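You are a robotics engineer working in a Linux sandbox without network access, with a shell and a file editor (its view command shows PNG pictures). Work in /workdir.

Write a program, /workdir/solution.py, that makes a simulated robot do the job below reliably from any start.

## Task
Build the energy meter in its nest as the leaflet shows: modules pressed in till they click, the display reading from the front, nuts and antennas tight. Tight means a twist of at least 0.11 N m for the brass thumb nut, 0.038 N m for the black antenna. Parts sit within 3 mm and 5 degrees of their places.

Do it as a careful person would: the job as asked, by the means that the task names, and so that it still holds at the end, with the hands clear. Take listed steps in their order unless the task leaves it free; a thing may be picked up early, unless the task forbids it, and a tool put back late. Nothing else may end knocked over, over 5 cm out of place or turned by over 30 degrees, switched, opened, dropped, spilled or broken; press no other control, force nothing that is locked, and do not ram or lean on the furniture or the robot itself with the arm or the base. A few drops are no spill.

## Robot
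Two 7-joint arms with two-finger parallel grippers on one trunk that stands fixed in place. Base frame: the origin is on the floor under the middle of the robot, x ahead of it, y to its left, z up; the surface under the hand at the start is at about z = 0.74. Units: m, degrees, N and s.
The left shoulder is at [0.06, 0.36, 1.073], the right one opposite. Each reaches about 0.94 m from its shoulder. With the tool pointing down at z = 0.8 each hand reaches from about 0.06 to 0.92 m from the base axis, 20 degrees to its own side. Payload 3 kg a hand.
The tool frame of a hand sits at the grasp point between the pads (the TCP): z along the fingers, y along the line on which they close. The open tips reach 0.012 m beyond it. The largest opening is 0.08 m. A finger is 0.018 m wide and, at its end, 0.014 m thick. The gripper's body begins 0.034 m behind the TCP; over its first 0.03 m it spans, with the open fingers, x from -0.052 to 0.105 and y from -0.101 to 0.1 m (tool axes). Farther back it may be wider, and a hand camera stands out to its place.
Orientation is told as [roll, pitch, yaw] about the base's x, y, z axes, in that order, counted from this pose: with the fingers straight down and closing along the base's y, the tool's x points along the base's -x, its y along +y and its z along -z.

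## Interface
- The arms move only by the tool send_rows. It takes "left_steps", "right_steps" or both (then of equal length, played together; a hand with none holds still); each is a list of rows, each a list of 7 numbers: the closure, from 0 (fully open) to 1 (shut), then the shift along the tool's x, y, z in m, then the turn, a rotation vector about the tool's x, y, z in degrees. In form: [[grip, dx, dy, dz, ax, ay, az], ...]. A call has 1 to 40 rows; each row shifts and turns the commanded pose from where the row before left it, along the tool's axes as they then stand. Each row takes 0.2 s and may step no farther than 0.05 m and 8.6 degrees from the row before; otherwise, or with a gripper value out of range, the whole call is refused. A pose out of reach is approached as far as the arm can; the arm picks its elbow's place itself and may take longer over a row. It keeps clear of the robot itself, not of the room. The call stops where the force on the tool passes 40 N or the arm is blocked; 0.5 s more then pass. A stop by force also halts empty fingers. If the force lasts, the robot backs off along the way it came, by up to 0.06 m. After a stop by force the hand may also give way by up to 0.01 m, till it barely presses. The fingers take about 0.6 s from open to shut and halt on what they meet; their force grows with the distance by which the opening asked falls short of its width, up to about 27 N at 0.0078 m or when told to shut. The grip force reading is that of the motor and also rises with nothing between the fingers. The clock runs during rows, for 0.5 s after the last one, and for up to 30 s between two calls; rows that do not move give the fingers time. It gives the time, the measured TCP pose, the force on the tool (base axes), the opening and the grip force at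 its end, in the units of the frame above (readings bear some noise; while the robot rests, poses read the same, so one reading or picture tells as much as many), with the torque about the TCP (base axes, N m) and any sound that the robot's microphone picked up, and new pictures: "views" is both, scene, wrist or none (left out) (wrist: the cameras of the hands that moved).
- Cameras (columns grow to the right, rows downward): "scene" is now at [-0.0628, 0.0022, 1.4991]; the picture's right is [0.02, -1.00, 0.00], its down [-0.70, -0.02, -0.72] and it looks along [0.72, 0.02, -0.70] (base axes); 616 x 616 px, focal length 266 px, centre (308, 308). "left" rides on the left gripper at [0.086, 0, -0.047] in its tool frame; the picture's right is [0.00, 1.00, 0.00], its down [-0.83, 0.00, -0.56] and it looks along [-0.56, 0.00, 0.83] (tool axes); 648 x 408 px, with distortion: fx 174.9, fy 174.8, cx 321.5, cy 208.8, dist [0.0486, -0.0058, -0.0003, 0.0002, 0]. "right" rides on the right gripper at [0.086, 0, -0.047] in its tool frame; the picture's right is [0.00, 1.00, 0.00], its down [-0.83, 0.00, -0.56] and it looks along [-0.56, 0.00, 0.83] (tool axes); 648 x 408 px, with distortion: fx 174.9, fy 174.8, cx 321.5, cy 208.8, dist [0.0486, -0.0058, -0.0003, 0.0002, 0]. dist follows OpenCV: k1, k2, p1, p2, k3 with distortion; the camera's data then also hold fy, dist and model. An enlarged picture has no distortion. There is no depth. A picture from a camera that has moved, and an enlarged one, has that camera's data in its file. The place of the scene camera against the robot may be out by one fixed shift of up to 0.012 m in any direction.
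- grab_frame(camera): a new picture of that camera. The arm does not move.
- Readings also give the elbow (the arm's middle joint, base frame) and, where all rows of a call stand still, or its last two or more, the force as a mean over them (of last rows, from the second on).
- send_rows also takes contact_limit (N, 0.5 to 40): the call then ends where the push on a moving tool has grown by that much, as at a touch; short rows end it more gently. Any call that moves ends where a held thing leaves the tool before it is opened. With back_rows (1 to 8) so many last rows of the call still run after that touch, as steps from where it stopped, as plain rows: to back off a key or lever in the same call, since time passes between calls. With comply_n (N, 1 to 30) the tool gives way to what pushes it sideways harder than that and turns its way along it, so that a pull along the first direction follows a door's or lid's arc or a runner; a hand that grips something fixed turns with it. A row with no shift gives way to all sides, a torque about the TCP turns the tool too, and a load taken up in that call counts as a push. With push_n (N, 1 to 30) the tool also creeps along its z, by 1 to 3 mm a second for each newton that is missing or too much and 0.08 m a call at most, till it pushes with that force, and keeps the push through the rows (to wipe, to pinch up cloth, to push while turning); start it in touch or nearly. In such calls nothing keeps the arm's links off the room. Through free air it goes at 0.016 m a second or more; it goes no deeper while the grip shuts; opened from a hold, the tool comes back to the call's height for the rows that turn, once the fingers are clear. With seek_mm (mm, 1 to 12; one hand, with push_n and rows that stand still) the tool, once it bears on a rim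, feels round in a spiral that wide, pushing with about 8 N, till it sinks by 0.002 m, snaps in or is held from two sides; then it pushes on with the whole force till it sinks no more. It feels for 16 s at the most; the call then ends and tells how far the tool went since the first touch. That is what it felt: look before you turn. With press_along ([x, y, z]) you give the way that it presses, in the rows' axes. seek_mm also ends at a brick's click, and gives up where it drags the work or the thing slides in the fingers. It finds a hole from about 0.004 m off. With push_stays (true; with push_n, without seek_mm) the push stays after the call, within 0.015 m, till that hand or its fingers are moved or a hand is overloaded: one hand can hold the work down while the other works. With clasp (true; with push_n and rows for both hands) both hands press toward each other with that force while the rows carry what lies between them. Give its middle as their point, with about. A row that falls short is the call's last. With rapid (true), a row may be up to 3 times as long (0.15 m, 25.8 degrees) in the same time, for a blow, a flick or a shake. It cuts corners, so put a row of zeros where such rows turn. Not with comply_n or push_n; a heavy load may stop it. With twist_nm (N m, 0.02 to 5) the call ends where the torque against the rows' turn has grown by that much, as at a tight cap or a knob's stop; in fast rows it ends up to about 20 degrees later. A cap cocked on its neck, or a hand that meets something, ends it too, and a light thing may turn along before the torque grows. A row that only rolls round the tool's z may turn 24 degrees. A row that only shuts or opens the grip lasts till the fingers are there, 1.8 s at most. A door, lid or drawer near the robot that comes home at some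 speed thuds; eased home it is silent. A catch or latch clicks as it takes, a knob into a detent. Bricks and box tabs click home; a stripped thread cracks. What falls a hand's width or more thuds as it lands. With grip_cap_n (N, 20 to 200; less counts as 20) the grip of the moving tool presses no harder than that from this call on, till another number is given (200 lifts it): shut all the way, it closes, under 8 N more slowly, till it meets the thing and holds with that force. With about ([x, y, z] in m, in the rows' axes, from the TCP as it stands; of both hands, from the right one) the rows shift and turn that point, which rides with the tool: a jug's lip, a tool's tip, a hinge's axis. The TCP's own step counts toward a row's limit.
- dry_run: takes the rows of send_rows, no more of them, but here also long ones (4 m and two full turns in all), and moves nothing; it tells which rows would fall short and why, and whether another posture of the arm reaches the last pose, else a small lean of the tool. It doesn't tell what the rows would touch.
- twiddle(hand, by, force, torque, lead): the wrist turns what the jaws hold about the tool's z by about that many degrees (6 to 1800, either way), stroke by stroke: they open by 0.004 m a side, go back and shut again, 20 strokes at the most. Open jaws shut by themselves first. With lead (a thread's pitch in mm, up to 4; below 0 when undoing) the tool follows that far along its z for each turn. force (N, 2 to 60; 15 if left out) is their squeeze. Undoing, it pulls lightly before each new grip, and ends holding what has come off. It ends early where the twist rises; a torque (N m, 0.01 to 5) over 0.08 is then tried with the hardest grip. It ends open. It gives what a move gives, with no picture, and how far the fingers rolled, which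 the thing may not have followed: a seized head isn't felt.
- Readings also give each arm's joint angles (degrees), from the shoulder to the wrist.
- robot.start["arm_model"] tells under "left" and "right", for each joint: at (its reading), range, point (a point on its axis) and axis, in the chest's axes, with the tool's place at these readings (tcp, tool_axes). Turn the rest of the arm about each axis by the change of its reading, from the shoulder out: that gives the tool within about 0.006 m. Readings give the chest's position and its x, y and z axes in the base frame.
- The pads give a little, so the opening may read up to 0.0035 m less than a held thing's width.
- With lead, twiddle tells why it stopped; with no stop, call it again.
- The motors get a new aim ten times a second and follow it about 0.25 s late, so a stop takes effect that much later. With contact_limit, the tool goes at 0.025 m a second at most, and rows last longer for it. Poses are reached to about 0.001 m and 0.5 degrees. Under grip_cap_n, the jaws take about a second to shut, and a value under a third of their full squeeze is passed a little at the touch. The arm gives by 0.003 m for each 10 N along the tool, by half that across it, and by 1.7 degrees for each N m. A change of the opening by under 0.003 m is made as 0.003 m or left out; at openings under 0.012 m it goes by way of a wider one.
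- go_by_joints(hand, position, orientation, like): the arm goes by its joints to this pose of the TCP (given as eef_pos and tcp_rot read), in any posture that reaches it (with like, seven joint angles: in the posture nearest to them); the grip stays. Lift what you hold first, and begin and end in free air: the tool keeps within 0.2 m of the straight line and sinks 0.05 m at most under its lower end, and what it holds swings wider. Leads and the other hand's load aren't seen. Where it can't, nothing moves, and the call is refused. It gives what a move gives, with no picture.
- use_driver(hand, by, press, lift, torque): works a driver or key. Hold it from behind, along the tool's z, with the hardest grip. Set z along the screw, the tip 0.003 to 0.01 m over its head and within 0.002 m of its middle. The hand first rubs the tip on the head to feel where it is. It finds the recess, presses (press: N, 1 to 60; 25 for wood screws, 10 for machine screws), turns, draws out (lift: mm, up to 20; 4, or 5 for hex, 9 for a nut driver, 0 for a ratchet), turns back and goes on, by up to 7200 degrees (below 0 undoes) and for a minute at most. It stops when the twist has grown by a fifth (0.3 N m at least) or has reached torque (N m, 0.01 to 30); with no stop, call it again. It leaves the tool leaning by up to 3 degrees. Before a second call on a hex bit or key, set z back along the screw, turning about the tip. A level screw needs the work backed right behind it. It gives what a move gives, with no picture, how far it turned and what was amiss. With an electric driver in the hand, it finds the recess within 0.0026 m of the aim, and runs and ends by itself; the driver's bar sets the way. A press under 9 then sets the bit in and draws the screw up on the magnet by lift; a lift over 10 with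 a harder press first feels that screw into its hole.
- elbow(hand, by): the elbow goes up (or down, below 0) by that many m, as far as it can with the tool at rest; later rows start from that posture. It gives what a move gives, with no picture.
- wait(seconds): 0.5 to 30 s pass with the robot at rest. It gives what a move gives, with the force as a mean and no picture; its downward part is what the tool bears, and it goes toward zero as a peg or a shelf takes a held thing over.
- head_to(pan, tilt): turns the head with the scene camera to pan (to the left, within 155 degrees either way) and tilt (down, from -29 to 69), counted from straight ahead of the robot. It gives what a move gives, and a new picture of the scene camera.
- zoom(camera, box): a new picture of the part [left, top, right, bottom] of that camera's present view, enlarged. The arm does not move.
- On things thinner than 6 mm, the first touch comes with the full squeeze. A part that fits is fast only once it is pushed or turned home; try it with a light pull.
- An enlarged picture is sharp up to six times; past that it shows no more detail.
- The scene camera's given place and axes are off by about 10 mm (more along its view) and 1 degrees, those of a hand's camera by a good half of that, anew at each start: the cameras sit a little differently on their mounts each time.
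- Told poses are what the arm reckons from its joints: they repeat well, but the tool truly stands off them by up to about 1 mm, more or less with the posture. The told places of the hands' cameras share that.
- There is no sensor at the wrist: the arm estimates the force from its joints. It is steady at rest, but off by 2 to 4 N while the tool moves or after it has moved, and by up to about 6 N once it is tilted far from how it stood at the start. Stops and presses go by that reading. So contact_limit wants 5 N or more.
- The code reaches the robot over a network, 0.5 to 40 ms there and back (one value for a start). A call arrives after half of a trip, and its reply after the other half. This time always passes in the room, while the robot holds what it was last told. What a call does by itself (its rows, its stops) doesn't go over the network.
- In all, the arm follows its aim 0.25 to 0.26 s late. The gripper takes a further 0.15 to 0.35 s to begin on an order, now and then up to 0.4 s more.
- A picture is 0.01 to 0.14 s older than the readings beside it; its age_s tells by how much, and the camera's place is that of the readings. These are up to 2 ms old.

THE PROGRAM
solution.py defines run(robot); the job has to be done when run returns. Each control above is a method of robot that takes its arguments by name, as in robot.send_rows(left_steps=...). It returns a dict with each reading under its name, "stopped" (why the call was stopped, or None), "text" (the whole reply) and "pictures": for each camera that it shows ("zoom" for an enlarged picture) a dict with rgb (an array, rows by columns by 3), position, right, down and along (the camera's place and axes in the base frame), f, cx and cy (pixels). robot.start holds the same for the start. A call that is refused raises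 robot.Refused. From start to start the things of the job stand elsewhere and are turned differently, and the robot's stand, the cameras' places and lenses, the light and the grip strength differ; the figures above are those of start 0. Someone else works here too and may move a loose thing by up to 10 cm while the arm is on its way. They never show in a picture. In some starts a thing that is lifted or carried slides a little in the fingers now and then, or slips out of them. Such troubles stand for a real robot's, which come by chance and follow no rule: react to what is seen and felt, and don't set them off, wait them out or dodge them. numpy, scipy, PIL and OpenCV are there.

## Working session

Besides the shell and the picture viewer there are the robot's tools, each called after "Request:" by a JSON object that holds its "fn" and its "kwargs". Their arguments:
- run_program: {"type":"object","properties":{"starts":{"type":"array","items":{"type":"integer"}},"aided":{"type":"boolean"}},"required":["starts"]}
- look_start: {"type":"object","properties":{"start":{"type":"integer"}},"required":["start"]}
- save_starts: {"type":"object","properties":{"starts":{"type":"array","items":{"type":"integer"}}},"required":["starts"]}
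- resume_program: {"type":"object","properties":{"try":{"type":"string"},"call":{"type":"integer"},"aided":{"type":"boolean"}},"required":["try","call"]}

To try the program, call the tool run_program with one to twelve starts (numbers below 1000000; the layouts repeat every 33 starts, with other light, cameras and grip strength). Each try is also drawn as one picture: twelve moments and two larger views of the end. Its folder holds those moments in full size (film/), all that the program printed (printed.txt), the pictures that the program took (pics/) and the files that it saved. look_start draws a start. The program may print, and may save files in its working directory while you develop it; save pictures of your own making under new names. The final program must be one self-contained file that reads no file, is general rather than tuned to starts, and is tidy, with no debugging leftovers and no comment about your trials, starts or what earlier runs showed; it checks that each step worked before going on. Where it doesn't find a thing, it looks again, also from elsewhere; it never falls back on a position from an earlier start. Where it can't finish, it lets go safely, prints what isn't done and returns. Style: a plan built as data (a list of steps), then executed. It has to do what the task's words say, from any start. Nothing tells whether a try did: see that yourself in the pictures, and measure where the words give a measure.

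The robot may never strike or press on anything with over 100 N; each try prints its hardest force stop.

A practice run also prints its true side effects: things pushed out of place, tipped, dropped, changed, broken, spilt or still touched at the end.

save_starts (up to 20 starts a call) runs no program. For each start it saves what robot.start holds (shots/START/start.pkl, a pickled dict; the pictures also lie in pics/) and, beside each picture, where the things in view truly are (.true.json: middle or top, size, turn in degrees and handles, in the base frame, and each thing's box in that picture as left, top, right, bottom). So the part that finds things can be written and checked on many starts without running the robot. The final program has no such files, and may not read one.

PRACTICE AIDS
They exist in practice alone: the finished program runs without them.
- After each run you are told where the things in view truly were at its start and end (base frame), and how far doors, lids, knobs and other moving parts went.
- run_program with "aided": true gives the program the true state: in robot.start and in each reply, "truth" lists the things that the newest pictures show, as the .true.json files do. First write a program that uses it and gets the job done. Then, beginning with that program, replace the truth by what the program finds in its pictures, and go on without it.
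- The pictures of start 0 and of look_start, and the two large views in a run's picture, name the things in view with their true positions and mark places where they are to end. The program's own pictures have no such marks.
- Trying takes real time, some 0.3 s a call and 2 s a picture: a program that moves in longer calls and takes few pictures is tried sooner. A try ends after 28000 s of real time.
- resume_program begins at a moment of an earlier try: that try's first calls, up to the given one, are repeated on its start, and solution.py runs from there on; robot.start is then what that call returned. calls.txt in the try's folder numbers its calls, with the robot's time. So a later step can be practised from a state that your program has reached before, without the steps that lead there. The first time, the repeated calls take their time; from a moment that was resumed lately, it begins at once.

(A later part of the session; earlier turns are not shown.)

```bash
cd /workdir/dev; cat src/70_workplace.py
```

```text
# ---------------------------------------------------------------- keeping track of the workplace

SEEN = 0.24  # the least match at which a picture is taken to show a part
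CLEAR = 0.52  # the least match at which one picture is enough to tell how a small part lies
STOCK = {POWER: 1, LOGIC: 1, COVER: 1, TRANSFORMER: 3, NUT: 4, ANTENNA: 2, SUPPLY: 1, DISPLAY: 1, RADIO: 1, SPACER: 4}


class Part:
    """A part's pose and its latest close pictures; belief holds, for each of its guises, the evidence that it lies so."""

    def __init__(self, kind, pose):
        self.kind, self.frame = kind, pose
        self.belief = np.zeros(len(kind.guises))
        self.views, self.setbacks = [], 0

    @property
    def pose(self):
        return self.frame @ self.kind.guises[self.belief.argmax()]

    @pose.setter
    def pose(self, pose):
        self.frame = pose @ inv(self.kind.guises[self.belief.argmax()])

    @property
    def solid(self):
        return self.pose @ self.kind.solid

    @property
    def sure(self):
        return len(self.belief) == 1 or np.diff(np.sort(self.belief))[-1] > 0.3

    @property
    def look(self):
        """The kind with all the edges that the part is known to show."""
        return MARKED.get(self.kind, self.kind) if self.sure else self.kind

    def found_at(self, pose):
        """Take a new pose; what is known of the mark is kept if the part has not moved."""
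        nearest = min((pose @ guise @ alike for guise in self.kind.guises for alike in self.kind.alike),
                      key=lambda variant: apart(variant, self.pose)[1])
        if self.kind.round:
            nearest = nearest @ turn("z", rotvec(inv(nearest) @ self.pose)[2])
        distance, turned = apart(nearest, self.pose)
        if distance < 8 and turned < 20:
            self.pose = nearest
        else:
            self.frame, self.belief = pose, 0 * self.belief
        if self.kind is TRANSFORMER:
            self.belief += [0.25 * (abs((self.frame @ guise)[:3, 2] @ pose[:3, 2]) > 0.7) for guise in self.kind.guises]

    def read_mark(self, *views):
        if self.kind.mark is not None:
            self.belief += [sum(mark_evidence(self.kind, view, self.frame @ guise) for view in views) for guise in self.kind.guises]


class Workplace:
    """Knows where the bench and the parts are, and moves the arms among them."""

    def __init__(self, robot):
        self.arms = [Arm(robot, "left"), Arm(robot, "right")]
        self.head = Camera(robot, "scene")
        self.loose, self.fitted, self.last_seen, self.attempt = [], [], {}, 0
        self.held = self.move = None
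        self.bench, self.leaflet = None, LEAFLET_ON_BENCH

    @property
    def nest(self):
        return self.bench @ NEST_ON_BENCH

    def obstacles(self, *but):
        parts = [part.solid for part in self.loose + self.fitted if part not in (*but, self.held)]
        return np.concatenate([self.bench @ FIXTURES, self.bench @ self.leaflet @ LEAFLET, self.nest @ NEST.solid, *parts])

    def ground(self, but=None):
        solids = [part.solid for part in self.fitted + [part for part in self.loose if part.kind.flat and part is not but]]
        return Ground(self.bench, self.nest @ NEST.solid[:1], *solids)

    def missing(self, kind):
        return STOCK[kind] - sum(part.kind is kind for part in self.loose + self.fitted)

    def lose(self, part, place):
        """Strike a part that is not where it should be off the list, and note where to look for it."""
        self.loose = [other for other in self.loose if other is not part]
        self.last_seen[part.kind] = self.ground().under(place)
        self.held = None

    def way(self, arm, goal):
        """A clear way to the goal for an arm's tool that stands up to a dry run; the other arm makes room first."""
        for other in self.arms:
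            if other is not arm and not other.parked and goal is not arm.park:
                self.travel(other, other.park)
        load = [inv(self.move.grasp) @ self.held.kind.solid] if self.held and arm is self.move.arm else []
        lowest = self.bench[2, 3] + 110 if apart(arm.aim, goal)[0] > 120 and not load else 0
        for attempt in range(2):
            if attempt:
                arm.unwind()
            for way in routes(arm, goal, np.concatenate([HAND, fingers(arm.gap), *load]), self.obstacles(), lowest):
                if arm.manages(way):
                    return way
        arm.shunned.append(goal)
        raise Trouble(f"the {arm.name} arm has no way to its goal")

    def travel(self, arm, goal):
        distance, turned = apart(arm.aim, goal)
        if distance > 4 or turned > 2:
            arm.go(*self.way(arm, goal), step=30 if self.held else 45)
            arm.straighten()
        elif distance > 0.05 or turned > 0.05:
            arm.go(goal)

    def park(self):
        for arm in self.arms:
            self.travel(arm, arm.park)

    def picture(self, arm, points, but=None):
        """A picture of the points from an arm's camera, with all that may hide them."""
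        view = arm.look(points)
        view.screen = np.concatenate([view.screen, self.obstacles(but)[2:]])
        return view

    def visit(self, arms, point, distance, yaw, slant, but=None, earlier=()):
        """Bring a camera to where it sees the point, and from another side than the earlier views; the arm that carries it."""
        arm, pose = viewpoint(arms, point, distance, yaw, slant, self.obstacles(but), earlier)
        self.travel(arm, pose)
        arm.settle()
        return arm

    def take_bearings(self):
        """Calibrate the cameras, and find the mat, the nest and the leaflet."""
        for arm in self.arms:
            arm.go(tool_pose((520, arm.side * 200, 1000), 0, 30))
            arm.calibrate()
            arm.go(arm.park)
        seen = self.find_mat()
        self.bench = shift(*seen[:2, 3], TABLE_HEIGHT) @ turn("z", heading(seen))
        self.bench = self.find_nest(self.arms[0], 60, 330, -90, 20, 0.02)[1] @ inv(NEST_ON_BENCH)
        left, right = (self.true_up(arm) for arm in self.arms)
        self.bench = shift(*(left + right)[:3, 3] / 2) @ turn("z", (heading(left) + heading(right)) / 2)
        told = camera_pose(self.head.lens)
        self.head.error = inv(told) @ self.bench @ inv(seen) @ told

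    def find_mat(self):
        """The pose of the bench as the head's camera sees it."""
        _, whole = self.head.zoom(np.zeros(2), self.head.size)
        hsv = cv2.cvtColor(whole.rgb * np.float32(0.6 / np.median(whole.rgb, axis=(0, 1))), cv2.COLOR_RGB2HSV)
        labels, _ = ndimage.label(colour((195, 235), (0.3, 0.75))(hsv))
        rows, columns = np.nonzero(labels == np.bincount(labels.ravel())[1:].argmax() + 1)
        centre, sides, yaw = cv2.minAreaRect(np.float32(whole.at_height(np.c_[columns, rows], TABLE_HEIGHT + 8)[:, :2]))
        bench = shift(*centre, TABLE_HEIGHT) @ turn("z", wrap(yaw + 90 * (sides[0] > sides[1]), 180)) @ shift(-MAT[0, 3], 0, 0)
        _, view = self.head.zoom(*self.head.frame(camera_pose(self.head.lens), corners(bench @ box(190, 400, 0))))
        slid = [shift(*depth * unit(bench[:3, 3] - view.eye)) @ bench for depth in range(-90, 91, 15)]
        fit = best(fit_pose([view], seen_edges(bench_edges), start, [30, 30, 15, 1, 1, 2], (12, 8, 5, 3, 2, 2))
                   for pose in slid for start in likeliest(view, bench_edges, pose, 40, 5, np.arange(-3, 4))[:3])
        if fit.share < 0.5:
            raise Trouble("the mat is not to be seen")
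        self.head.balance(view, apply(fit.pose, ON_MAT), MAT_COLOUR)
        return fit.pose

    def find_nest(self, arm, reach, distance, yaw, slant, tilt):
        """The poses of an arm's tool and of the nest, which lies within reach mm and tilt degrees of where it is taken to be."""
        self.visit([arm], self.nest[:3, 3], distance, yaw, slant)
        view = arm.look(corners(self.nest @ box(105 + reach, 45 + reach, (0, 60))))
        fit = best(fit_pose([view], seen_edges(nest_edges), start, [5, 5, 3, 0.02, 0.02, 2], (5, 3, 2, 1.2, 0.8, 0.8))
                   for start in likeliest(view, nest_edges, self.nest, reach, 2, (-2, 0, 2))[:6])
        if fit.share < 0.68:
            raise Trouble("the nest is not to be seen")
        arm.camera.balance(view, apply(fit.pose @ inv(NEST_ON_BENCH), ON_MAT), MAT_COLOUR)
        return view.tool, fit_pose([view], seen_edges(nest_edges), fit.pose, [3, 3, 3, tilt, tilt, 2], (1.2, 0.8, 0.6, 0.5)).pose

    def true_up(self, arm):
        """Turn a camera's mounting about the fingers till it shows the nest level and in one place from all sides; the bench's pose."""
        sights = [self.find_nest(arm, 12, 240, yaw * arm.side, slant, 2) for yaw, slant in ((-90, 5), (-90, 45), (0, 45))]

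        def nest(x):
            return shift(*x[3:6]) @ self.nest @ turn("z", x[6])

        def misfit(x):
            seen = [tool @ spin(x[:3]) @ inv(tool) @ pose for tool, pose in sights]
            return np.r_[x[:3] / 0.4, *(np.r_[(pose - nest(x))[:3, 3] / 0.4, rotvec(pose @ inv(nest(x))) / 0.2] for pose in seen)]

        x = least_squares(misfit, np.zeros(7), loss="soft_l1").x
        arm.camera.error = inv(arm.mount()) @ spin(x[:3]) @ arm.mount() @ arm.camera.error
        return nest(x) @ inv(NEST_ON_BENCH)

    def overview(self):
        """A sharp picture of the whole table from the head's camera."""
        self.park()
        told = camera_pose(self.head.lens)
        tiles = [self.bench @ shift(x, y, 0) @ box(185, 165, 0) for x, y, _ in spots((-210, 140), (-290, 0, 290), 0)]
        return mosaic([self.head.zoom(*self.head.frame(told, corners(tile)))[1] for tile in tiles])

    def find_leaflet(self, view):
        fit = best(fit_pose([view], seen_edges(leaflet_edges), start, [5, 5, 0.1, 0.02, 0.02, 1], (5, 3, 2, 2))
                   for start in likeliest(view, leaflet_edges, self.bench @ LEAFLET_ON_BENCH, 80, 4, np.arange(-7, 8))[:12])
        if fit.share < 0.45:
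            raise Trouble("the leaflet is not to be seen")
        return fit.pose

    def survey(self):
        """Find the leaflet and all loose parts."""
        view, ground = self.overview(), Ground(self.bench)
        self.leaflet = inv(self.bench) @ self.find_leaflet(view)
        self.loose, places = [], blobs(view, ground)
        for kind, count in STOCK.items():
            self.loose += [Part(kind, fit.pose) for fit in detect(kind, view, ground, places, self.obstacles()[2:])[:count]]

    def lookouts(self, place):
        """Pictures in which to search: round a place if one is given, then of all the table, from the head and from the hands."""
        def from_above(point, yaw, slant):
            arm = self.visit(self.handiest(point), point, 330, yaw, slant)
            return arm.look(corners(shift(*point) @ box(140, 140, 0)))

        if place is not None:
            yield from_above(place, 0, 15)
        yield self.overview()
        if place is not None:
            yield from_above(place, 150, 30)
        for point in apply(self.bench, spots((0, 220, -250), (-270, 0, 270), 0)):
            yield from_above(point, 0, 10)

    def search(self, kind):
        """Look for a missing part till one stands up to a close look."""
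        tried = [part.pose[:3, 3] for part in self.loose + self.fitted if part.kind is kind]
        known = np.reshape(tried, (-1, 3))
        for view in self.lookouts(self.last_seen.pop(kind, None)):
            ground = self.ground()
            fits = [fit for fit in detect(kind, view, ground, blobs(view, ground), self.obstacles()[2:]) if fit.share > SEEN
                    and all(np.linalg.norm(np.cross(unit(fit.pose[:3, 3] - view.eye), place - view.eye)) > 8 for place in tried)]
            for fit in fits[:3]:
                part = Part(kind, fit.pose)
                if self.recognize(part) and np.all(np.linalg.norm(known - part.pose[:3, 3], axis=1) > 10):
                    self.loose.append(part)
                    return
                tried.append(fit.pose[:3, 3])

    def handiest(self, place):
        """The arms, first the one that gets to a place with more ease."""
        return sorted(self.arms, key=lambda arm: arm.strain(tool_pose(place)[None])[0] - 0.001 * arm.side * place[1] + 0.4 * arm.parked)

    def regard(self, part, place, slant):
        """Take one more close picture of the place where a loose part is thought to be."""
        arm = self.visit(self.handiest(place), place, 130 + part.kind.radius, 70 * self.attempt, slant, part, part.views)
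        part.views.append(self.picture(arm, corners(shift(*place) @ box(*3 * [0.8 * part.kind.radius + 14])), part))

    def recognize(self, part):
        """Find a loose part's pose from close by, in doubt from two sides; whether it is there."""
        kind, ground, least = part.kind, self.ground(part), SEEN
        self.regard(part, part.pose[:3, 3], 45 if kind is ANTENNA else 28)
        fit = locate(kind, part.views[0], ground, part.pose[:3, 3], 14)
        if not kind.flat and (0.05 < fit.share < CLEAR or not ground.plain(fit.pose[:3, 3])):
            self.regard(part, fit.pose[:3, 3], 35)
            fit, least = triangulate(kind, part.views, fit.pose), 1.15 * SEEN
        if fit.share < least:
            return False
        part.found_at(fit.pose)
        part.read_mark(*part.views)
        part.pose = ground.settled(kind, part.pose)
        return True

    def inspect(self, part):
        """Find a loose part's pose, and the side with its mark."""
        if not part.views and not self.recognize(part):
            self.lose(part, part.pose[:3, 3])
            raise Trouble(f"the {part.kind.name} is not where it was seen")
        for i in np.argsort(-part.belief, kind="stable"):
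            top, place = (part.frame @ part.kind.guises[i])[:3, 2], part.pose[:3, 3]
            if not part.sure and abs(top[2]) < 0.7:
                yaw = np.degrees(np.arctan2(-top[1], -top[0]))
                self.look_again(self.visit(self.handiest(place), place, 130 + part.kind.radius, yaw, 52, part), part)

    def close_up(self, arm, part):
        return self.picture(arm, corners(part.pose @ box(*(np.abs(part.kind.hull).max(0) + 7))), part)

    def look_again(self, arm, part):
        """Improve what is known of a loose part by a picture from where the arm rests."""
        part.views = [*part.views[:2], view := self.close_up(arm, part)]
        fit = refine(part.look, view, part.pose)
        if doubt := SEEN / 3 < fit.share < CLEAR and not part.kind.flat:
            fit = triangulate(part.kind, part.views, part.pose)
        if fit.share < SEEN:
            self.lose(part, part.pose[:3, 3])
            raise Trouble(f"the {part.kind.name} has been moved")
        if doubt:
            part.found_at(fit.pose)
        else:
            part.pose = fit.pose
        part.read_mark(*part.views[0 if doubt else -1:])
        part.pose = self.ground(part).settled(part.kind, part.pose)
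```

```bash
cd /workdir/dev; for s in 10 11 12 13 14 15 17 18; do echo "=== $s"; grep -n -B7 -A9 '!!' ../runs/024_start$s/log.txt | grep -v 'SNAP\|   \. elbow' | cut -d' ' -f1- | sed 's/^[0-9]*[-:]//' | cut -c1-170; done | head -230
```

```text
=== 10
 136  681s    . send_rows {'contact_limit': 10} [644.1  55.9 817.8] F [-0.2, -2.5, 0.1] gap 54.9 
 138  686s   hold power board 0.77 [644.6  40.5 810.1] y-90.0 t0.2 moved [-0.02  0.01 -0.01] [ 0.04 -0.02  0.  ]
 139  692s    . send_rows {'contact_limit': 10} [645.2  54.9 770.9] F [-0.7, -0.4, 1.2] gap 54.9 
 144  702s   check_pl power board 0.40 [645.4  39.7 762.9] y-90.1 t0.2 moved [0.43 0.01 0.05]
 144  702s STEP 4 press supply module
 150  714s   locate supply module 0.02 [ 740.5 -121.6  755.5] y89.8 t0.0 off [-4.34  2.95 -0.  ]
 150  714s !! press supply module: the supply module is not where it was seen 
 156  722s   detect supply module 1s 0.37
 160  728s   locate supply module 0.15 [641.6  30.8 777.7] y-0.8 t90.0 off [-4.72 -0.15  3.01]
 164  737s   TRI supply module 2 0.12 [648.6  14.7 760.1] y-178.2 t34.5 moved [  6.98 -16.08 -17.54] 3s
 173  757s   detect supply module 8s 0.84 0.25 0.25
 177  767s   locate supply module 0.76 [727.2 -55.6 755.4] y79.2 t0.0 off [ 1.98 -0.39 -0.04]
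 177  767s   mark [1.77 2.14 0.   0.  ]
 177  767s   plan 0s right [727.2 -55.6 770. ] [79.2  0.  -0. ] > [645.1  93.7 785.4] [89.9  0.   0. ] w 34.0 last True cost 1.5
 183  771s   refine supply module 0.91 [727.4 -55.5 755.3] y-101.1 t0.0 moved [ 0.11  0.1  -0.15]
-
 388 1256s   hold antenna 0.95 [ 473.9 -199.4  802.1] y150.6 t0.1 moved [ 0.16  0.05 -0.15] [ 0.06  0.27 -0.  ]
 388 1257s   STROKE right [ 899.3 -260.2  807.4] [ 45. -20.  20.] [ 902.64 -261.65  739.46] [-74.     0.19  -0.  ]
 392 1267s    . send_rows {'contact_limit': 8} [ 899.1 -260.9  807.6] F [0.3, -0.7, 1.4] gap 10.0 
 393 1273s    . send_rows {'contact_limit': 8} [ 825.2 -260.7  807.7] F [1.5, 0.9, -0.3] gap 10.0 
 398 1283s   hold antenna 0.96 [ 473.7 -198.9  796.8] y150.3 t0.2 moved [0.06 0.09 0.02] [ 0.01  0.09 -0.  ]
 399 1287s    . send_rows {'contact_limit': 6} [ 473.4 -198.6  809.5] F [-1.3, 0.4, 2.3] gap 10.0 stopped in row 13 (right hand): touch
 401 1290s !! press transformer: no hand gets at the transformer where it was 
 407 1298s   detect transformer 0s 0.50
 411 1302s   locate transformer 0.58 [ 838.5 -255.   746.4] y-28.6 t90.0 off [-1.27 -1.47 -0.08]
 411 1302s   mark [0.   0.   0.25 0.55]
 415 1307s   refine transformer 0.77 [ 837.9 -253.6  746.3] y-94.6 t90.0 moved [-0.56  1.41 -0.16]
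 415 1307s   mark [-0.19  0.    0.25  1.74]
 415 1316s   plan 8s right [ 844.7 -247.7  756.5] [41.2 -0.  -0. ] > [447.5 -75.2 756.5] [30.  0. -0.] w 20.0 last False cost 10.2
 415 1323s   plan 8s right [ 844.7 -247.7  756.5] [41.2 -0.  -0. ] > [447.5 -75.2 756.5] [30.  0.  0.] w 20.0 last False cost 10.0
 415 1323s   plan 0s right [ 837.3 -256.   758.7] [-105.   12.    0.] > [ 321.3 -137.6  758.7] [45. 12.  0.] w 27.586230840966643 last True cost 2.0
 415 1323s   rough right [ 837.3 -256.   758.7] [-105.   12.    0.] cost 2.0
=== 11
 134  686s    . send_rows {'contact_limit': 10} [644.8   4.3 817.7] F [-1.0, -0.2, -0.7] gap 54.8 
 136  690s   hold power board 0.78 [644.3 -11.8 810.6] y-90.3 t0.3 moved [-0.07 -0.07  0.04] [ 0.04 -0.03  0.04]
 137  697s    . send_rows {'contact_limit': 10} [645.8   4.3 771.6] F [-1.8, 2.2, 3.7] gap 54.8 
 142  706s   check_pl power board 0.40 [645.7 -11.9 764.5] y-90.2 t0.3 moved [ 1.02 -0.96  1.19]
 142  706s STEP 4 press supply module
 148  716s   locate supply module 0.02 [ 730.9 -178.2  764.7] y90.4 t90.0 off [-18.17   9.07   8.82]
 148  716s !! press supply module: the supply module is not where it was seen 
 154  727s   detect supply module 5s 0.84 0.27 0.23
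 158  734s   locate supply module 0.47 [ 738.6 -263.8  755.7] y108.2 t0.0 off [-1.15  0.16 -0.24]
 162  743s   TRI supply module 2 0.78 [ 739.4 -263.1  754.7] y-72.3 t1.4 moved [ 0.78  0.64 -0.97] 3s
 162  744s   mark [5.09 2.94 0.   0.  ]
 162  744s   plan 0s right [ 739.4 -263.1  770.4] [-72.3   0.   -0. ] > [644.7  43.1 785.8] [90.  0.  0.] w 34.0 last True cost 1.4
 168  751s   refine supply module 0.92 [ 739.8 -263.   755.5] y108.0 t0.0 moved [ 0.35  0.16 -0.47]
 168  751s   mark [7.64 4.18 0.   0.  ]
 177  773s   hold supply module 0.94 [644.4  42.3 780. ] y-90.3 t0.2 moved [0.1  0.27 1.24] [0.01 0.28 0.02]
 178  774s   fit align POWER 0.90 [645.6 -12.2 762.8] y-90.2 t0.0 moved [ 0.89 -1.28 -0.51] [ 0.01 -0.   -0.14]
-
1096 4155s   locate thumb nut 0.79 [ 559.1 -321.9  754.3] y0.0 t0.0 off [ 2.29 -0.6  -0.09]
1096 4155s   mark [0.58 0.  ]
1096 4155s   plan 0s right [ 559.1 -321.9  765.4] [-90.  -0.   0.] > [623.7 -60.9 824.4] [-45.   0.   0.] w 18.0 last True cost 1.4
1103 4163s   refine thumb nut 0.82 [ 560.2 -320.7  754.3] y-0.0 t0.0 moved [ 1.1   1.27 -0.07]
1103 4163s   mark [1.49 0.  ]
1110 4176s    . send_rows {} [ 606.4 -130.3  850.6] F [1.9, -1.0, -0.8] gap 0.0 stopped in row 12 (right hand): the held thing left the tool
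1110 4176s !! screw thumb nut: the right arm was stopped: stopped in row 12 (right hand): the held thing left the tool; the commanded pose is now the measured one 
1116 4183s   detect thumb nut 1s 0.77 0.72 0.71
1120 4188s   locate thumb nut 0.74 [ 594.  -172.1  754.4] y-0.0 t0.0 off [-1.63  0.5  -0.03]
1120 4188s   mark [0.63 0.  ]
1120 4189s   plan 0s right [ 594.  -172.1  765.4] [-165.   -0.   -0.] > [623.7 -60.9 824.4] [-45.   0.   0.] w 18.0 last True cost 1.2
1127 4196s   refine thumb nut 0.78 [ 595.6 -171.6  754.5] y0.0 t0.0 moved [1.6  0.46 0.08]
1127 4196s   mark [1.39 0.  ]
1136 4220s   hold thumb nut 0.93 [624.1 -60.5 826. ] y120.3 t0.3 moved [0.14 0.31 0.19] [ 0.04 -0.37  0.  ]
1137 4221s   fit align NEST 0.80 [644.1 -11.  756.7] y-90.1 t0.0 moved [-0.63 -0.03 -0.22] [ 0.01 -0.   -0.03]
=== 12
 398 1231s   refine antenna 0.78 [370.1 170.7 777.4] y-149.7 t0.0 moved [-0.27  0.08 -0.06]
 405 1241s   hold antenna 0.46 [371.2 170.  803.4] y-149.8 t4.6 moved [-1.99  0.2  -1.58] [-0.01 -4.53 -0.  ]
 405 1241s   STROKE right [ 929.2 -315.3  802.3] [-75. -10. -30.] [ 937.51 -316.06  739.42] [-72.87  12.87  -0.  ]
 408 1254s    . send_rows {'contact_limit': 8} [ 928.8 -315.3  801.7] F [-0.2, -2.7, 1.0] gap 10.2 
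 409 1260s    . send_rows {'contact_limit': 8} [ 856.7 -302.   801.5] F [-0.4, -2.4, 0.4] gap 10.2 
 414 1271s   hold antenna 0.60 [370.7 171.2 795.9] y-149.7 t0.3 moved [0.04 0.09 0.71] [-0.01 -0.23 -0.  ]
 415 1274s    . send_rows {'contact_limit': 6} [371.  170.6 809.1] F [-2.3, -0.5, -0.8] gap 10.2 stopped in row 12 (right hand): touch
 417 1277s !! press transformer: no hand gets at the transformer where it was 
 423 1285s   detect transformer 1s 0.67
 428 1290s   locate transformer 0.76 [ 872.6 -314.2  746.2] y23.1 t90.0 off [-1.54  0.62 -0.25]
 428 1290s   mark [0.25 0.15 0.   0.  ]
 432 1296s   refine transformer 0.75 [ 873.2 -313.9  746.7] y-24.9 t90.0 moved [0.61 0.34 0.29]
 432 1296s   mark [0.25 0.15 0.   0.  ]
 436 1303s   refine transformer 0.86 [ 872.8 -313.5  746.3] y-112.5 t90.0 moved [-0.41  0.39 -0.15]
 436 1303s   mark [ 0.25  1.2   0.   -0.3 ]
 436 1303s   plan 0s left [ 860.4 -317.5  746.4] [ 67.5  90.  130.7] > [694.7 -35.7 785.3] [-90.  -0.   0.] w 20.0 last True cost inf
-
 470 1360s   refine transformer 0.47 [ 431.3 -130.9  746.5] y63.6 t90.0 moved [0.76 0.48 0.05]
 470 1363s   TRI transformer 2 0.56 [ 430.8 -131.1  746.4] y26.1 t90.0 moved [0.31 0.23 0.01] 3s
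 470 1363s   mark [ 0.75  4.36  0.   -0.79]
 479 1383s   hold transformer 0.97 [ 431.  -128.6  769. ] y-179.8 t0.4 moved [ 0.33  0.08 -0.67] [-0.   -0.01  0.02]
 480 1387s    . send_rows {'contact_limit': 6} [ 440.  -128.5  761.5] F [0.1, -1.5, -1.8] gap 19.4 stopped in row 13 (right hand): touch
 489 1399s   locate transformer 0.01 [ 441.  -148.   749.5] y1.2 t90.0 off [ 11.16 -19.57  -1.04]
 489 1399s !! press transformer: the transformer is not where it was seen 
 496 1407s   detect transformer 0s 0.64
 501 1416s   locate transformer 0.54 [ 419.5 -190.8  749.4] y0.5 t0.0 off [-0.78  0.59  0.45]
 501 1416s   mark [2.81 0.25 0.   0.  ]
 501 1416s   plan 0s left [ 419.5 -190.8  761.9] [ 0.5  0.  -0. ] > [694.7 -35.7 785.3] [-90.   0.   0.] w 20.0 last True cost 1.6
 508 1425s   refine transformer 0.81 [ 419.6 -190.7  749.7] y0.1 t0.0 moved [0.03 0.1  0.77]
 508 1425s   mark [4.81 0.25 0.   0.  ]
-
 551 1520s    . send_rows {'contact_limit': 10} [715.5  70.1 832.1] F [-1.3, -0.9, -1.1] gap 10.5 
 553 1527s    . send_rows {'contact_limit': 10} [715.5  70.6 788.1] F [-1.6, -2.1, 3.0] gap 10.5 
 558 1535s   check_pl spacer 0.43 [715.5  71.2 775.3] y30.0 t0.0 moved [-0.21  0.9   0.48]
 558 1535s STEP 9 lay spacer
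 563 1543s   locate spacer 0.00 [890.9  31.1 751.4] y0.0 t0.0 off [17.47 -6.37  6.  ]
 563 1543s !! lay spacer: the spacer is not where it was seen 
 570 1556s   detect spacer 1s 0.26 0.24 0.24 0.23 0.23 0.23
 574 1562s   locate spacer 0.46 [ 854.3 -147.2  751.4] y0.0 t0.0 off [10.29 13.65  5.97]
 578 1568s   TRI spacer 2 0.53 [ 854.4 -147.   751.4] y-0.0 t0.0 moved [ 0.18  0.25 -0.01] 0s
 578 1568s   mark [2.24 0.  ]
 583 1575s   locate spacer 0.05 [ 847.1 -197.3  745.4] y-177.0 t90.0 off [ 4.9  17.32 -0.  ]
 591 1588s   detect spacer 5s 0.81 0.56 0.49 0.48 0.48 0.48
 595 1596s   locate spacer 0.75 [ 781.8 -305.8  759.8] y0.0 t0.0 off [ 1.7  -1.41  0.33]
=== 13
 352 1180s    . send_rows {'push_n': 28, 'seek_mm': 3} [693.3 -62.2 785.8] F [-2.4, 3.9, 1.7] gap 19.2 the left tool went since the first touch: [-0.0013, 0.0005, -0.0008
 352 1180s   pushed [693.3 -62.2 785.8] [-2.4  3.9  1.7] True
 354 1183s STEP 7 press transformer
 362 1194s   locate transformer 0.01 [ 963.6 -252.2  748.6] y-2.6 t0.0 off [32.24 22.13  2.43]
 362 1194s !! press transformer: the transformer is not where it was seen 
 368 1199s   detect transformer 0s 0.78
 372 1208s   locate transformer 0.21 [ 918.3 -338.3  748.7] y133.4 t0.0 off [-2.47  1.26  2.5 ]
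 376 1217s   TRI transformer 2 0.45 [ 921.8 -339.8  743.1] y22.0 t93.6 moved [ 3.53 -1.45 -5.59] 3s
 376 1217s   mark [0.   0.   0.25 1.36]
 376 1217s   plan 0s left [ 912.4 -348.7  746.2] [-136.6   90.     0. ] > [695.  -86.4 785.1] [-90.   0.  -0.] w 20.0 last True cost inf
 376 1217s   plan 0s left [ 912.4 -348.7  746.2] [-136.6   90.     0. ] > [695.  -86.4 785.1] [-90.   0.  -0.] w 20.0 last True cost inf
 376 1217s   plan 0s left [ 912.4 -348.7  746.2] [-136.6   90.     0. ] > [695.  -86.4 785.1] [-90.   0.  -0.] w 20.0 last True cost inf
 376 1218s   plan 0s right [ 916.9 -339.8  757.7] [ -0. -24.   0.] > [ 374.7 -179.   757.7] [-165.  -24.    0.] w 27.586228448625324 last True cost 5.2
 376 1218s   rough right [ 916.9 -339.8  757.7] [  0. -24.  -0.] cost 5.2
-
 386 1231s   refine antenna 0.69 [ 485.4 -459.8  776.9] y179.7 t0.0 moved [-0.05  1.05 -0.3 ]
 393 1242s   hold antenna 0.87 [ 485.5 -459.6  801.3] y179.5 t0.2 moved [-0.11 -0.14  0.04] [ 0.08  0.02 -0.  ]
 393 1242s   STROKE right [ 911.  -351.8  807.2] [ 45. -20.  20.] [ 921.82 -339.75  739.19] [-64.07  37.03  -0.  ]
 396 1252s    . send_rows {'contact_limit': 8} [ 911.  -351.2  806.9] F [3.7, 0.5, -1.6] gap 10.0 
 397 1257s    . send_rows {'contact_limit': 8} [ 847.9 -313.7  806.7] F [3.4, -1.2, -1.5] gap 10.0 
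 402 1267s   hold antenna 0.90 [ 486.2 -459.7  796.7] y179.6 t0.1 moved [ 0.01  0.19 -0.01] [-0.03 -0.    0.  ]
 403 1270s    . send_rows {'contact_limit': 6} [ 486.  -459.6  809.4] F [0.5, -1.2, 3.7] gap 10.0 
 405 1274s !! press transformer: no hand gets at the transformer where it was 
 411 1281s   detect transformer 0s 0.58
 415 1286s   locate transformer 0.15 [ 876.8 -296.9  749.2] y114.5 t90.0 off [-1.86  1.57  2.97]
 420 1294s   TRI transformer 2 0.46 [ 878.  -298.1  744.1] y96.4 t90.2 moved [ 1.15 -1.18 -5.07] 3s
 420 1295s   mark [ 0.25  0.56 -0.21  0.  ]
 420 1300s   plan 6s right [ 875.3 -299.   758.6] [ 19.4 -24.    0. ] > [ 372.4 -121.7  758.6] [150. -24.   0.] w 20.0 last False cost 5.6
 426 1308s   refine transformer 0.79 [ 876.4 -298.4  745.6] y4.7 t90.0 moved [-1.6  -0.31 -0.61]
 426 1309s   mark [ 0.25  2.68 -0.21  0.  ]
=== 14
 313 1092s   refine transformer 0.79 [851.4  33.2 746.3] y-146.5 t90.0 moved [ 0.31  0.35 -0.5 ]
 313 1092s   mark [ 1.68  0.25  0.   -0.11]
 313 1100s   plan 8s right [847.9  31.1 758.5] [-148.9   35.     0. ] > [369.4 -85.5 758.5] [90. 35.  0.] w 19.0 last False cost 10.4
 321 1122s   refine transformer 0.47 [849.4  32.6 747. ] y160.9 t90.0 moved [-1.98 -0.56  0.24]
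 321 1129s   TRI transformer 3 0.55 [851.2  33.3 746.8] y-0.2 t90.0 moved [-0.13  0.06 -0.03] 7s
 321 1129s   mark [ 3.26  0.5   0.   -0.2 ]
 323 1137s    . send_rows {'contact_limit': 9} [848.4  30.7 763.9] F [0.3, -1.0, 0.9] gap 25.9 stopped in row 12 (right hand): touch
 323 1137s !! press transformer: the fingers do not get down to the transformer 
 330 1151s   locate transformer 0.70 [851.4  33.8 746.8] y-113.4 t90.0 off [0.16 0.57 0.03]
 330 1151s   mark [ 3.51  0.75  0.   -0.9 ]
 330 1151s   plan 0s left [844.8  45.  746.8] [66.6 90.  54.1] > [694.8  87.9 785.7] [-90.1   0.    0. ] w 20.0 last True cost inf
 330 1151s   plan 0s left [844.8  45.  746.8] [66.6 90.  54.1] > [694.8  87.9 785.7] [-90.1   0.    0. ] w 20.0 last True cost inf
 330 1151s   plan 0s left [846.7  35.1 758.3] [165.  24.   0.] > [374.4 -29.5 758.3] [ 0. 24. -0.] w 27.58623134396242 last True cost 2.5
 330 1151s   rough left [846.7  35.1 758.3] [165.  24.   0.] cost 2.5
 339 1164s   refine transformer 0.67 [852.2  32.4 747.1] y-27.7 t90.0 moved [ 0.85 -1.38  0.29]
-
 434 1357s   refine transformer 0.64 [ 812.6 -111.6  755.2] y104.8 t90.0 moved [ 0.15 -1.68  0.45]
 434 1357s   mark [-1.45  0.25  0.   -2.13]
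 444 1374s   hold transformer 0.77 [429.8 -89.4 767.4] y71.0 t89.8 moved [-0.29 -0.14 -0.96] [-0.02 -0.07 -0.02]
 445 1378s    . send_rows {'contact_limit': 6} [431.2 -90.6 756. ] F [-1.4, -1.6, 1.0] gap 18.0 stopped in row 13 (right hand): touch
 454 1393s   locate transformer 0.00 [454.4 -69.1 749.3] y0.3 t0.0 off [24.95 20.28  1.9 ]
 454 1393s !! press transformer: the transformer is not where it was seen 
 460 1399s   detect transformer 0s 0.29
 464 1404s   locate transformer 0.51 [451.6 -32.4 747. ] y116.1 t90.0 off [ 2.96  3.03 -2.29]
 469 1416s   TRI transformer 2 0.61 [452.  -32.3 747. ] y140.4 t90.0 moved [ 0.36  0.08 -0.01] 3s
 469 1416s   mark [ 0.25  0.2  -0.34  0.  ]
 473 1422s   refine transformer 0.45 [452.7 -30.9 747. ] y-137.1 t90.0 moved [0.64 1.36 0.16]
 473 1430s   TRI transformer 3 0.55 [452.1 -31.9 746.8] y-136.9 t90.0 moved [ 0.14  0.37 -0.03] 8s
 473 1430s   mark [ 2.39  0.38 -0.69  0.  ]
 473 1432s   plan 2s left [458.1 -21.9 756.5] [-120.8  -35.    -0. ] > [379.2 -29.5 761. ] [-0. 55.  0.] w 20.0 last False cost 3.9
=== 15
 740 1976s STEP 14 press radio module
 746 1985s   locate radio module 0.71 [ 730.7 -264.6  753.8] y90.0 t0.0 off [ 0.1  -0.29 -0.19]
 746 1985s   mark [1.58 3.65 0.   0.  ]
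 746 1985s   plan 0s right [ 730.7 -264.6  766.7] [90.  0. -0.] > [695.5 -31.4 807.7] [90.1  0.   0. ] w 22.0 last True cost 1.3
 753 1993s   refine radio module 0.03 [ 732.8 -269.1  753.4] y-89.8 t0.0 moved [ 2.1  -4.42 -0.63]
 753 1993s !! press radio module: the radio module has been moved 
 759 2004s   detect radio module 3s 0.69 0.27 0.23
 763 2012s   locate radio module 0.60 [ 680.  -210.7  753.9] y91.7 t0.0 off [-1.22 -1.11 -0.12]
 763 2012s   mark [1.47 3.46 0.   0.  ]
 763 2013s   plan 1s right [ 681.4 -210.6  763.9] [ 1.7 12.   0. ] > [ 432.  -188.9  755.9] [30. 12.  0.] w 30.0 last False cost 3.4
 769 2020s   refine radio module 0.72 [ 680.4 -210.3  754.2] y-87.6 t0.0 moved [0.37 0.38 0.19]
 769 2020s   mark [3.15 7.55 0.   0.  ]
 778 2039s   hold radio module 0.76 [ 431.  -189.1  767. ] y-59.9 t0.2 moved [-0.15  0.25 -0.18] [-0.04 -0.06  0.03]
 779 2043s    . send_rows {'contact_limit': 6} [ 432.5 -188.9  756. ] F [-2.5, -0.6, -1.5] gap 29.1 
 785 2051s   locate radio module 0.68 [ 431.1 -190.   745.8] y120.3 t0.0 off [-0.07 -0.63 -0.38]
-
 881 2259s   hold cover 0.93 [695.7   5.4 831.1] y-89.8 t0.2 moved [ 0.   -0.01  0.  ] [ 0.03  0.03 -0.01]
 886 2269s   hold cover 0.93 [584.9   5.6 851.7] y-89.8 t0.2 moved [-0.01  0.   -0.  ] [ 0.04 -0.01  0.01]
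 891 2277s   hold cover 0.94 [695.3   5.9 837.6] y-89.8 t0.3 moved [-0.03 -0.01  0.04] [ 0.   -0.05  0.01]
 891 2277s   fit align NEST 0.50 [696.   -9.  756.9] y-89.9 t0.0 moved [0.48 0.32 0.06] [-0.    0.    0.04]
 893 2279s   home [696.3   6.  811.2] [90.2  0.4 -0.1]
 894 2283s    . send_rows {'contact_limit': 10} [696.8   5.6 835.6] F [-5.1, -3.5, 6.4] gap 55.2 
 896 2287s   hold cover 0.93 [696.2   5.5 831.1] y-89.8 t0.2 moved [ 0.01  0.03 -0.02] [ 0. -0. -0.]
 898 2293s !! lay cover: the cover does not go into its place 
 904 2304s   hold cover 0.90 [491.1  49.5 777.4] y0.2 t0.3 moved [0.02 0.02 0.  ] [-0.01  0.02 -0.01]
 905 2309s    . send_rows {'contact_limit': 6} [491.5  50.4 762.4] F [-0.9, -1.8, 2.5] gap 55.2 
 911 2318s   fit locate_board COVER 1.00 [490.   50.1 758.2] y-0.3 t0.8 moved [ 0.46 -0.92  0.37] [ 0.44 -0.67 -0.27]
 911 2318s   fit locate_board COVER 1.00 [490.   50.1 758.2] y-0.3 t0.8 moved [ 0.46 -0.92  0.38] [ 0.43 -0.68 -0.27]
 911 2318s   fit locate_board COVER 1.00 [490.   50.  758.3] y-0.2 t0.7 moved [-0.01  3.9  -5.5 ] [ 0.37 -0.61 -0.23]
 911 2318s   fit locate_board COVER 0.73 [490.6  46.9 762.9] y-0.6 t2.0 moved [ 0.6   0.81 -0.9 ] [-1.66 -1.05 -0.58]
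 911 2318s   fit locate_board COVER 0.75 [490.6  46.7 763.2] y-0.5 t2.0 moved [ 2.23  4.78 -6.61] [-1.81 -0.88 -0.47]
 911 2318s   fit locate_board COVER 0.63 [488.4  44.5 766.5] y-0.5 t3.4 moved [ 0.    2.55 -3.32] [-3.3  -0.89 -0.48]
 911 2318s   fit locate_board COVER 0.60 [487.   40.7 772.2] y2.7 t6.7 moved [ 0.25  2.91 -3.61] [-5.76  3.38  2.83]
=== 17
 188  805s   refine transformer 0.86 [ 635.  -131.8  754.8] y112.1 t90.0 moved [ 2.02 -1.32 -0.05]
 188  805s   mark [ 0.08  1.71  0.   -0.16]
 188  806s   plan 1s right [ 641.1 -137.7  766.5] [135.9 -37.   -0. ] > [439.9  52.1 757.8] [90. 53.  0.] w 20.0 last False cost 3.7
 194  812s   refine transformer 0.54 [ 636.  -132.6  754.2] y147.1 t90.0 moved [ 0.96 -0.74 -0.6 ]
 194  812s   mark [ 0.08  3.67  0.   -0.16]
 196  815s    . send_rows {'contact_limit': 9} [ 642.1 -138.4  766.9] F [0.4, -0.1, 2.3] gap 26.8 stopped in row 12 (right hand): touch
 202  824s    . send_rows {} [ 637.8 -134.6  837.6] F [0.1, -0.2, 1.9] gap 0.0 stopped in row 6 (right hand): the held thing left the tool
 202  824s !! press transformer: the right arm was stopped: stopped in row 6 (right hand): the held thing left the tool; the commanded pose is now the measured one 
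 208  833s   detect transformer 1s 0.38
 212  837s   locate transformer 0.79 [ 641.8 -139.1  757.4] y135.7 t0.0 off [ 1.03 -1.72  0.09]
 212  837s   mark [-0.33  0.25  0.   -0.37]
 217  845s   refine transformer 0.76 [ 643.8 -137.2  757.2] y135.4 t180.0 moved [ 1.99  1.91 -0.15]
 217  846s   mark [-0.83  0.25 -0.54 -0.37]
 217  856s   plan 11s right [ 639.6 -141.4  764.3] [45.4 -0.   0. ] > [436.9  95.2 756.3] [60.  0. -0.] w 14.000000000000002 last False cost 6.6
 223  869s   refine transformer 0.70 [ 641.4 -138.7  757.4] y135.4 t180.0 moved [-2.34 -1.5   0.04]
 223  869s   mark [-1.22  0.25 -0.54 -0.99]
=== 18
 134  673s    . send_rows {'contact_limit': 10} [695.8 125.2 771.1] F [-1.3, 1.9, 2.4] gap 55.1 
 139  684s   check_pl power board 0.43 [695.4  90.2 764.1] y-90.1 t0.2 moved [1.08 0.01 1.16]
 139  684s STEP 4 press supply module
 145  694s   locate supply module 0.51 [794.5 -74.3 755.5] y91.3 t0.0 off [2.61 0.09 0.  ]
 150  706s   TRI supply module 2 0.09 [781.9 -72.1 770.4] y-40.4 t68.7 moved [-12.57   2.16  14.87] 5s
```

```bash
cd /workdir/dev; ./lq 024_start15 835 960 | cut -c1-200; ./lq 024_start18 139 175 | cut -c1-200
```

```text
839 locate_b cover 0.73 [491.8 50.5 758.7] y0 t0.4 
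839 locate cover 0.73 [491.8 50.5 758.7] y0 t0.4 
839 plan 0s right [491.8 50.5 763.7] [-180 0.4 -0.1] > [695.5 5.6 811.8] [90.1 0 0 ] w 56 last True cost 1
846 refine cover 0.70 [492.6 49.6 758.1] y-0.1 t0.2 
855 hold cover 0.93 [585.5 5.9 852.3] y-89.6 t0.1 
860 hold cover 0.95 [695.3 5.1 838 ] y-90 t0.4 
862 home [695.8 5.8 811.1] [90.2 0.3 -0 ]
863  cl10 [696 5 835] gap 55.2 
865 hold cover 0.93 [695.5 4.7 830.8] y-89.9 t0.1 
871 hold cover 0.94 [584.7 5.2 852 ] y-89.7 t0.4 
876 hold cover 0.93 [695.3 5.6 837.8] y-89.7 t0.3 
878 home [696 6.2 811 ] [90.2 0.3 -0 ]
879  cl10 [696.2 5.3 835.2] gap 55.2 r9 touch
881 hold cover 0.93 [695.7 5.4 831.1] y-89.8 t0.2 
886 hold cover 0.93 [584.9 5.6 851.7] y-89.8 t0.2 
891 hold cover 0.94 [695.3 5.9 837.6] y-89.8 t0.3 
893 home [696.3 6 811.2] [90.2 0.4 -0.1]
894  cl10 [696.8 5.6 835.6] gap 55.2 
896 hold cover 0.93 [696.2 5.5 831.1] y-89.8 t0.2 
898 !! lay cover: the cover does not go into its place 
904 hold cover 0.90 [491.1 49.5 777.4] y0.2 t0.3 
905  cl6 [491.5 50.4 762.4] gap 55.2 
911 locate_b cover 0.63 [490 50 758.2] y-0.3 t0.7 
911 locate cover 0.63 [490 50 758.2] y-0.3 t0.7 
911 plan 0s right [489.9 50 763.2] [179.7 0.6 0.4] > [695.5 5.6 811.8] [90.1 0 0 ] w 56 last True cost 1
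917 refine cover 0.70 [491.4 49.5 758 ] y-0.1 t0.1 
926 hold cover 0.93 [584.7 5.3 851.2] y-89.7 t0.3 
931 hold cover 0.94 [695.3 5.2 837 ] y-89.7 t0.4 
933 home [695.4 4.9 811.7] [90 0.1 -0.1]
934  cl10 [694.9 4.8 831.7] gap 55.2 
936 hold cover 0.95 [694.7 4.4 826.9] y-89.7 t0.2 
937  cl10 [695.1 5.1 812.1] gap 55.2 
942 check_pl cover 0.62 [694.7 4.4 807.4] y-89.6 t0.2 
942 STEP 16 screw nut
947 locate nut 0.74 [609.8 -164.5 754.4] y-0 t0 
947 plan 0s left [609.8 -164.5 765.3] [15 0 -0] > [716.4 70.7 824.3] [-89.9 0 0 ] w 18 last True cost 1.3
956 refine nut 0.86 [610.8 -163.6 754.6] y0 t0 
139 check_pl power board 0.43 [695.4 90.2 764.1] y-90.1 t0.2 
139 STEP 4 press supply
145 locate supply 0.51 [794.5 -74.3 755.5] y91.3 t0 
150 TRI supply 2 0.09 [781.9 -72.1 770.4] y-40.4 t68.7 
150 !! press supply: the supply module is not where it was seen 
156 detect supply 3s 0.43 0.23 0.20
161 locate supply 0.39 [803.2 -19.4 755.4] y90.1 t0 
165 TRI supply 2 0.63 [804 -18.6 754 ] y89.8 t0.9 
165 plan 2s right [798.1 -18.6 767.9] [-0.2 -24 -0 ] > [492.2 85.5 759.9] [120 -24 0] w 22 last False cost 3.1
171 refine supply 0.90 [804.6 -18.7 754 ] y-89.5 t0 
```

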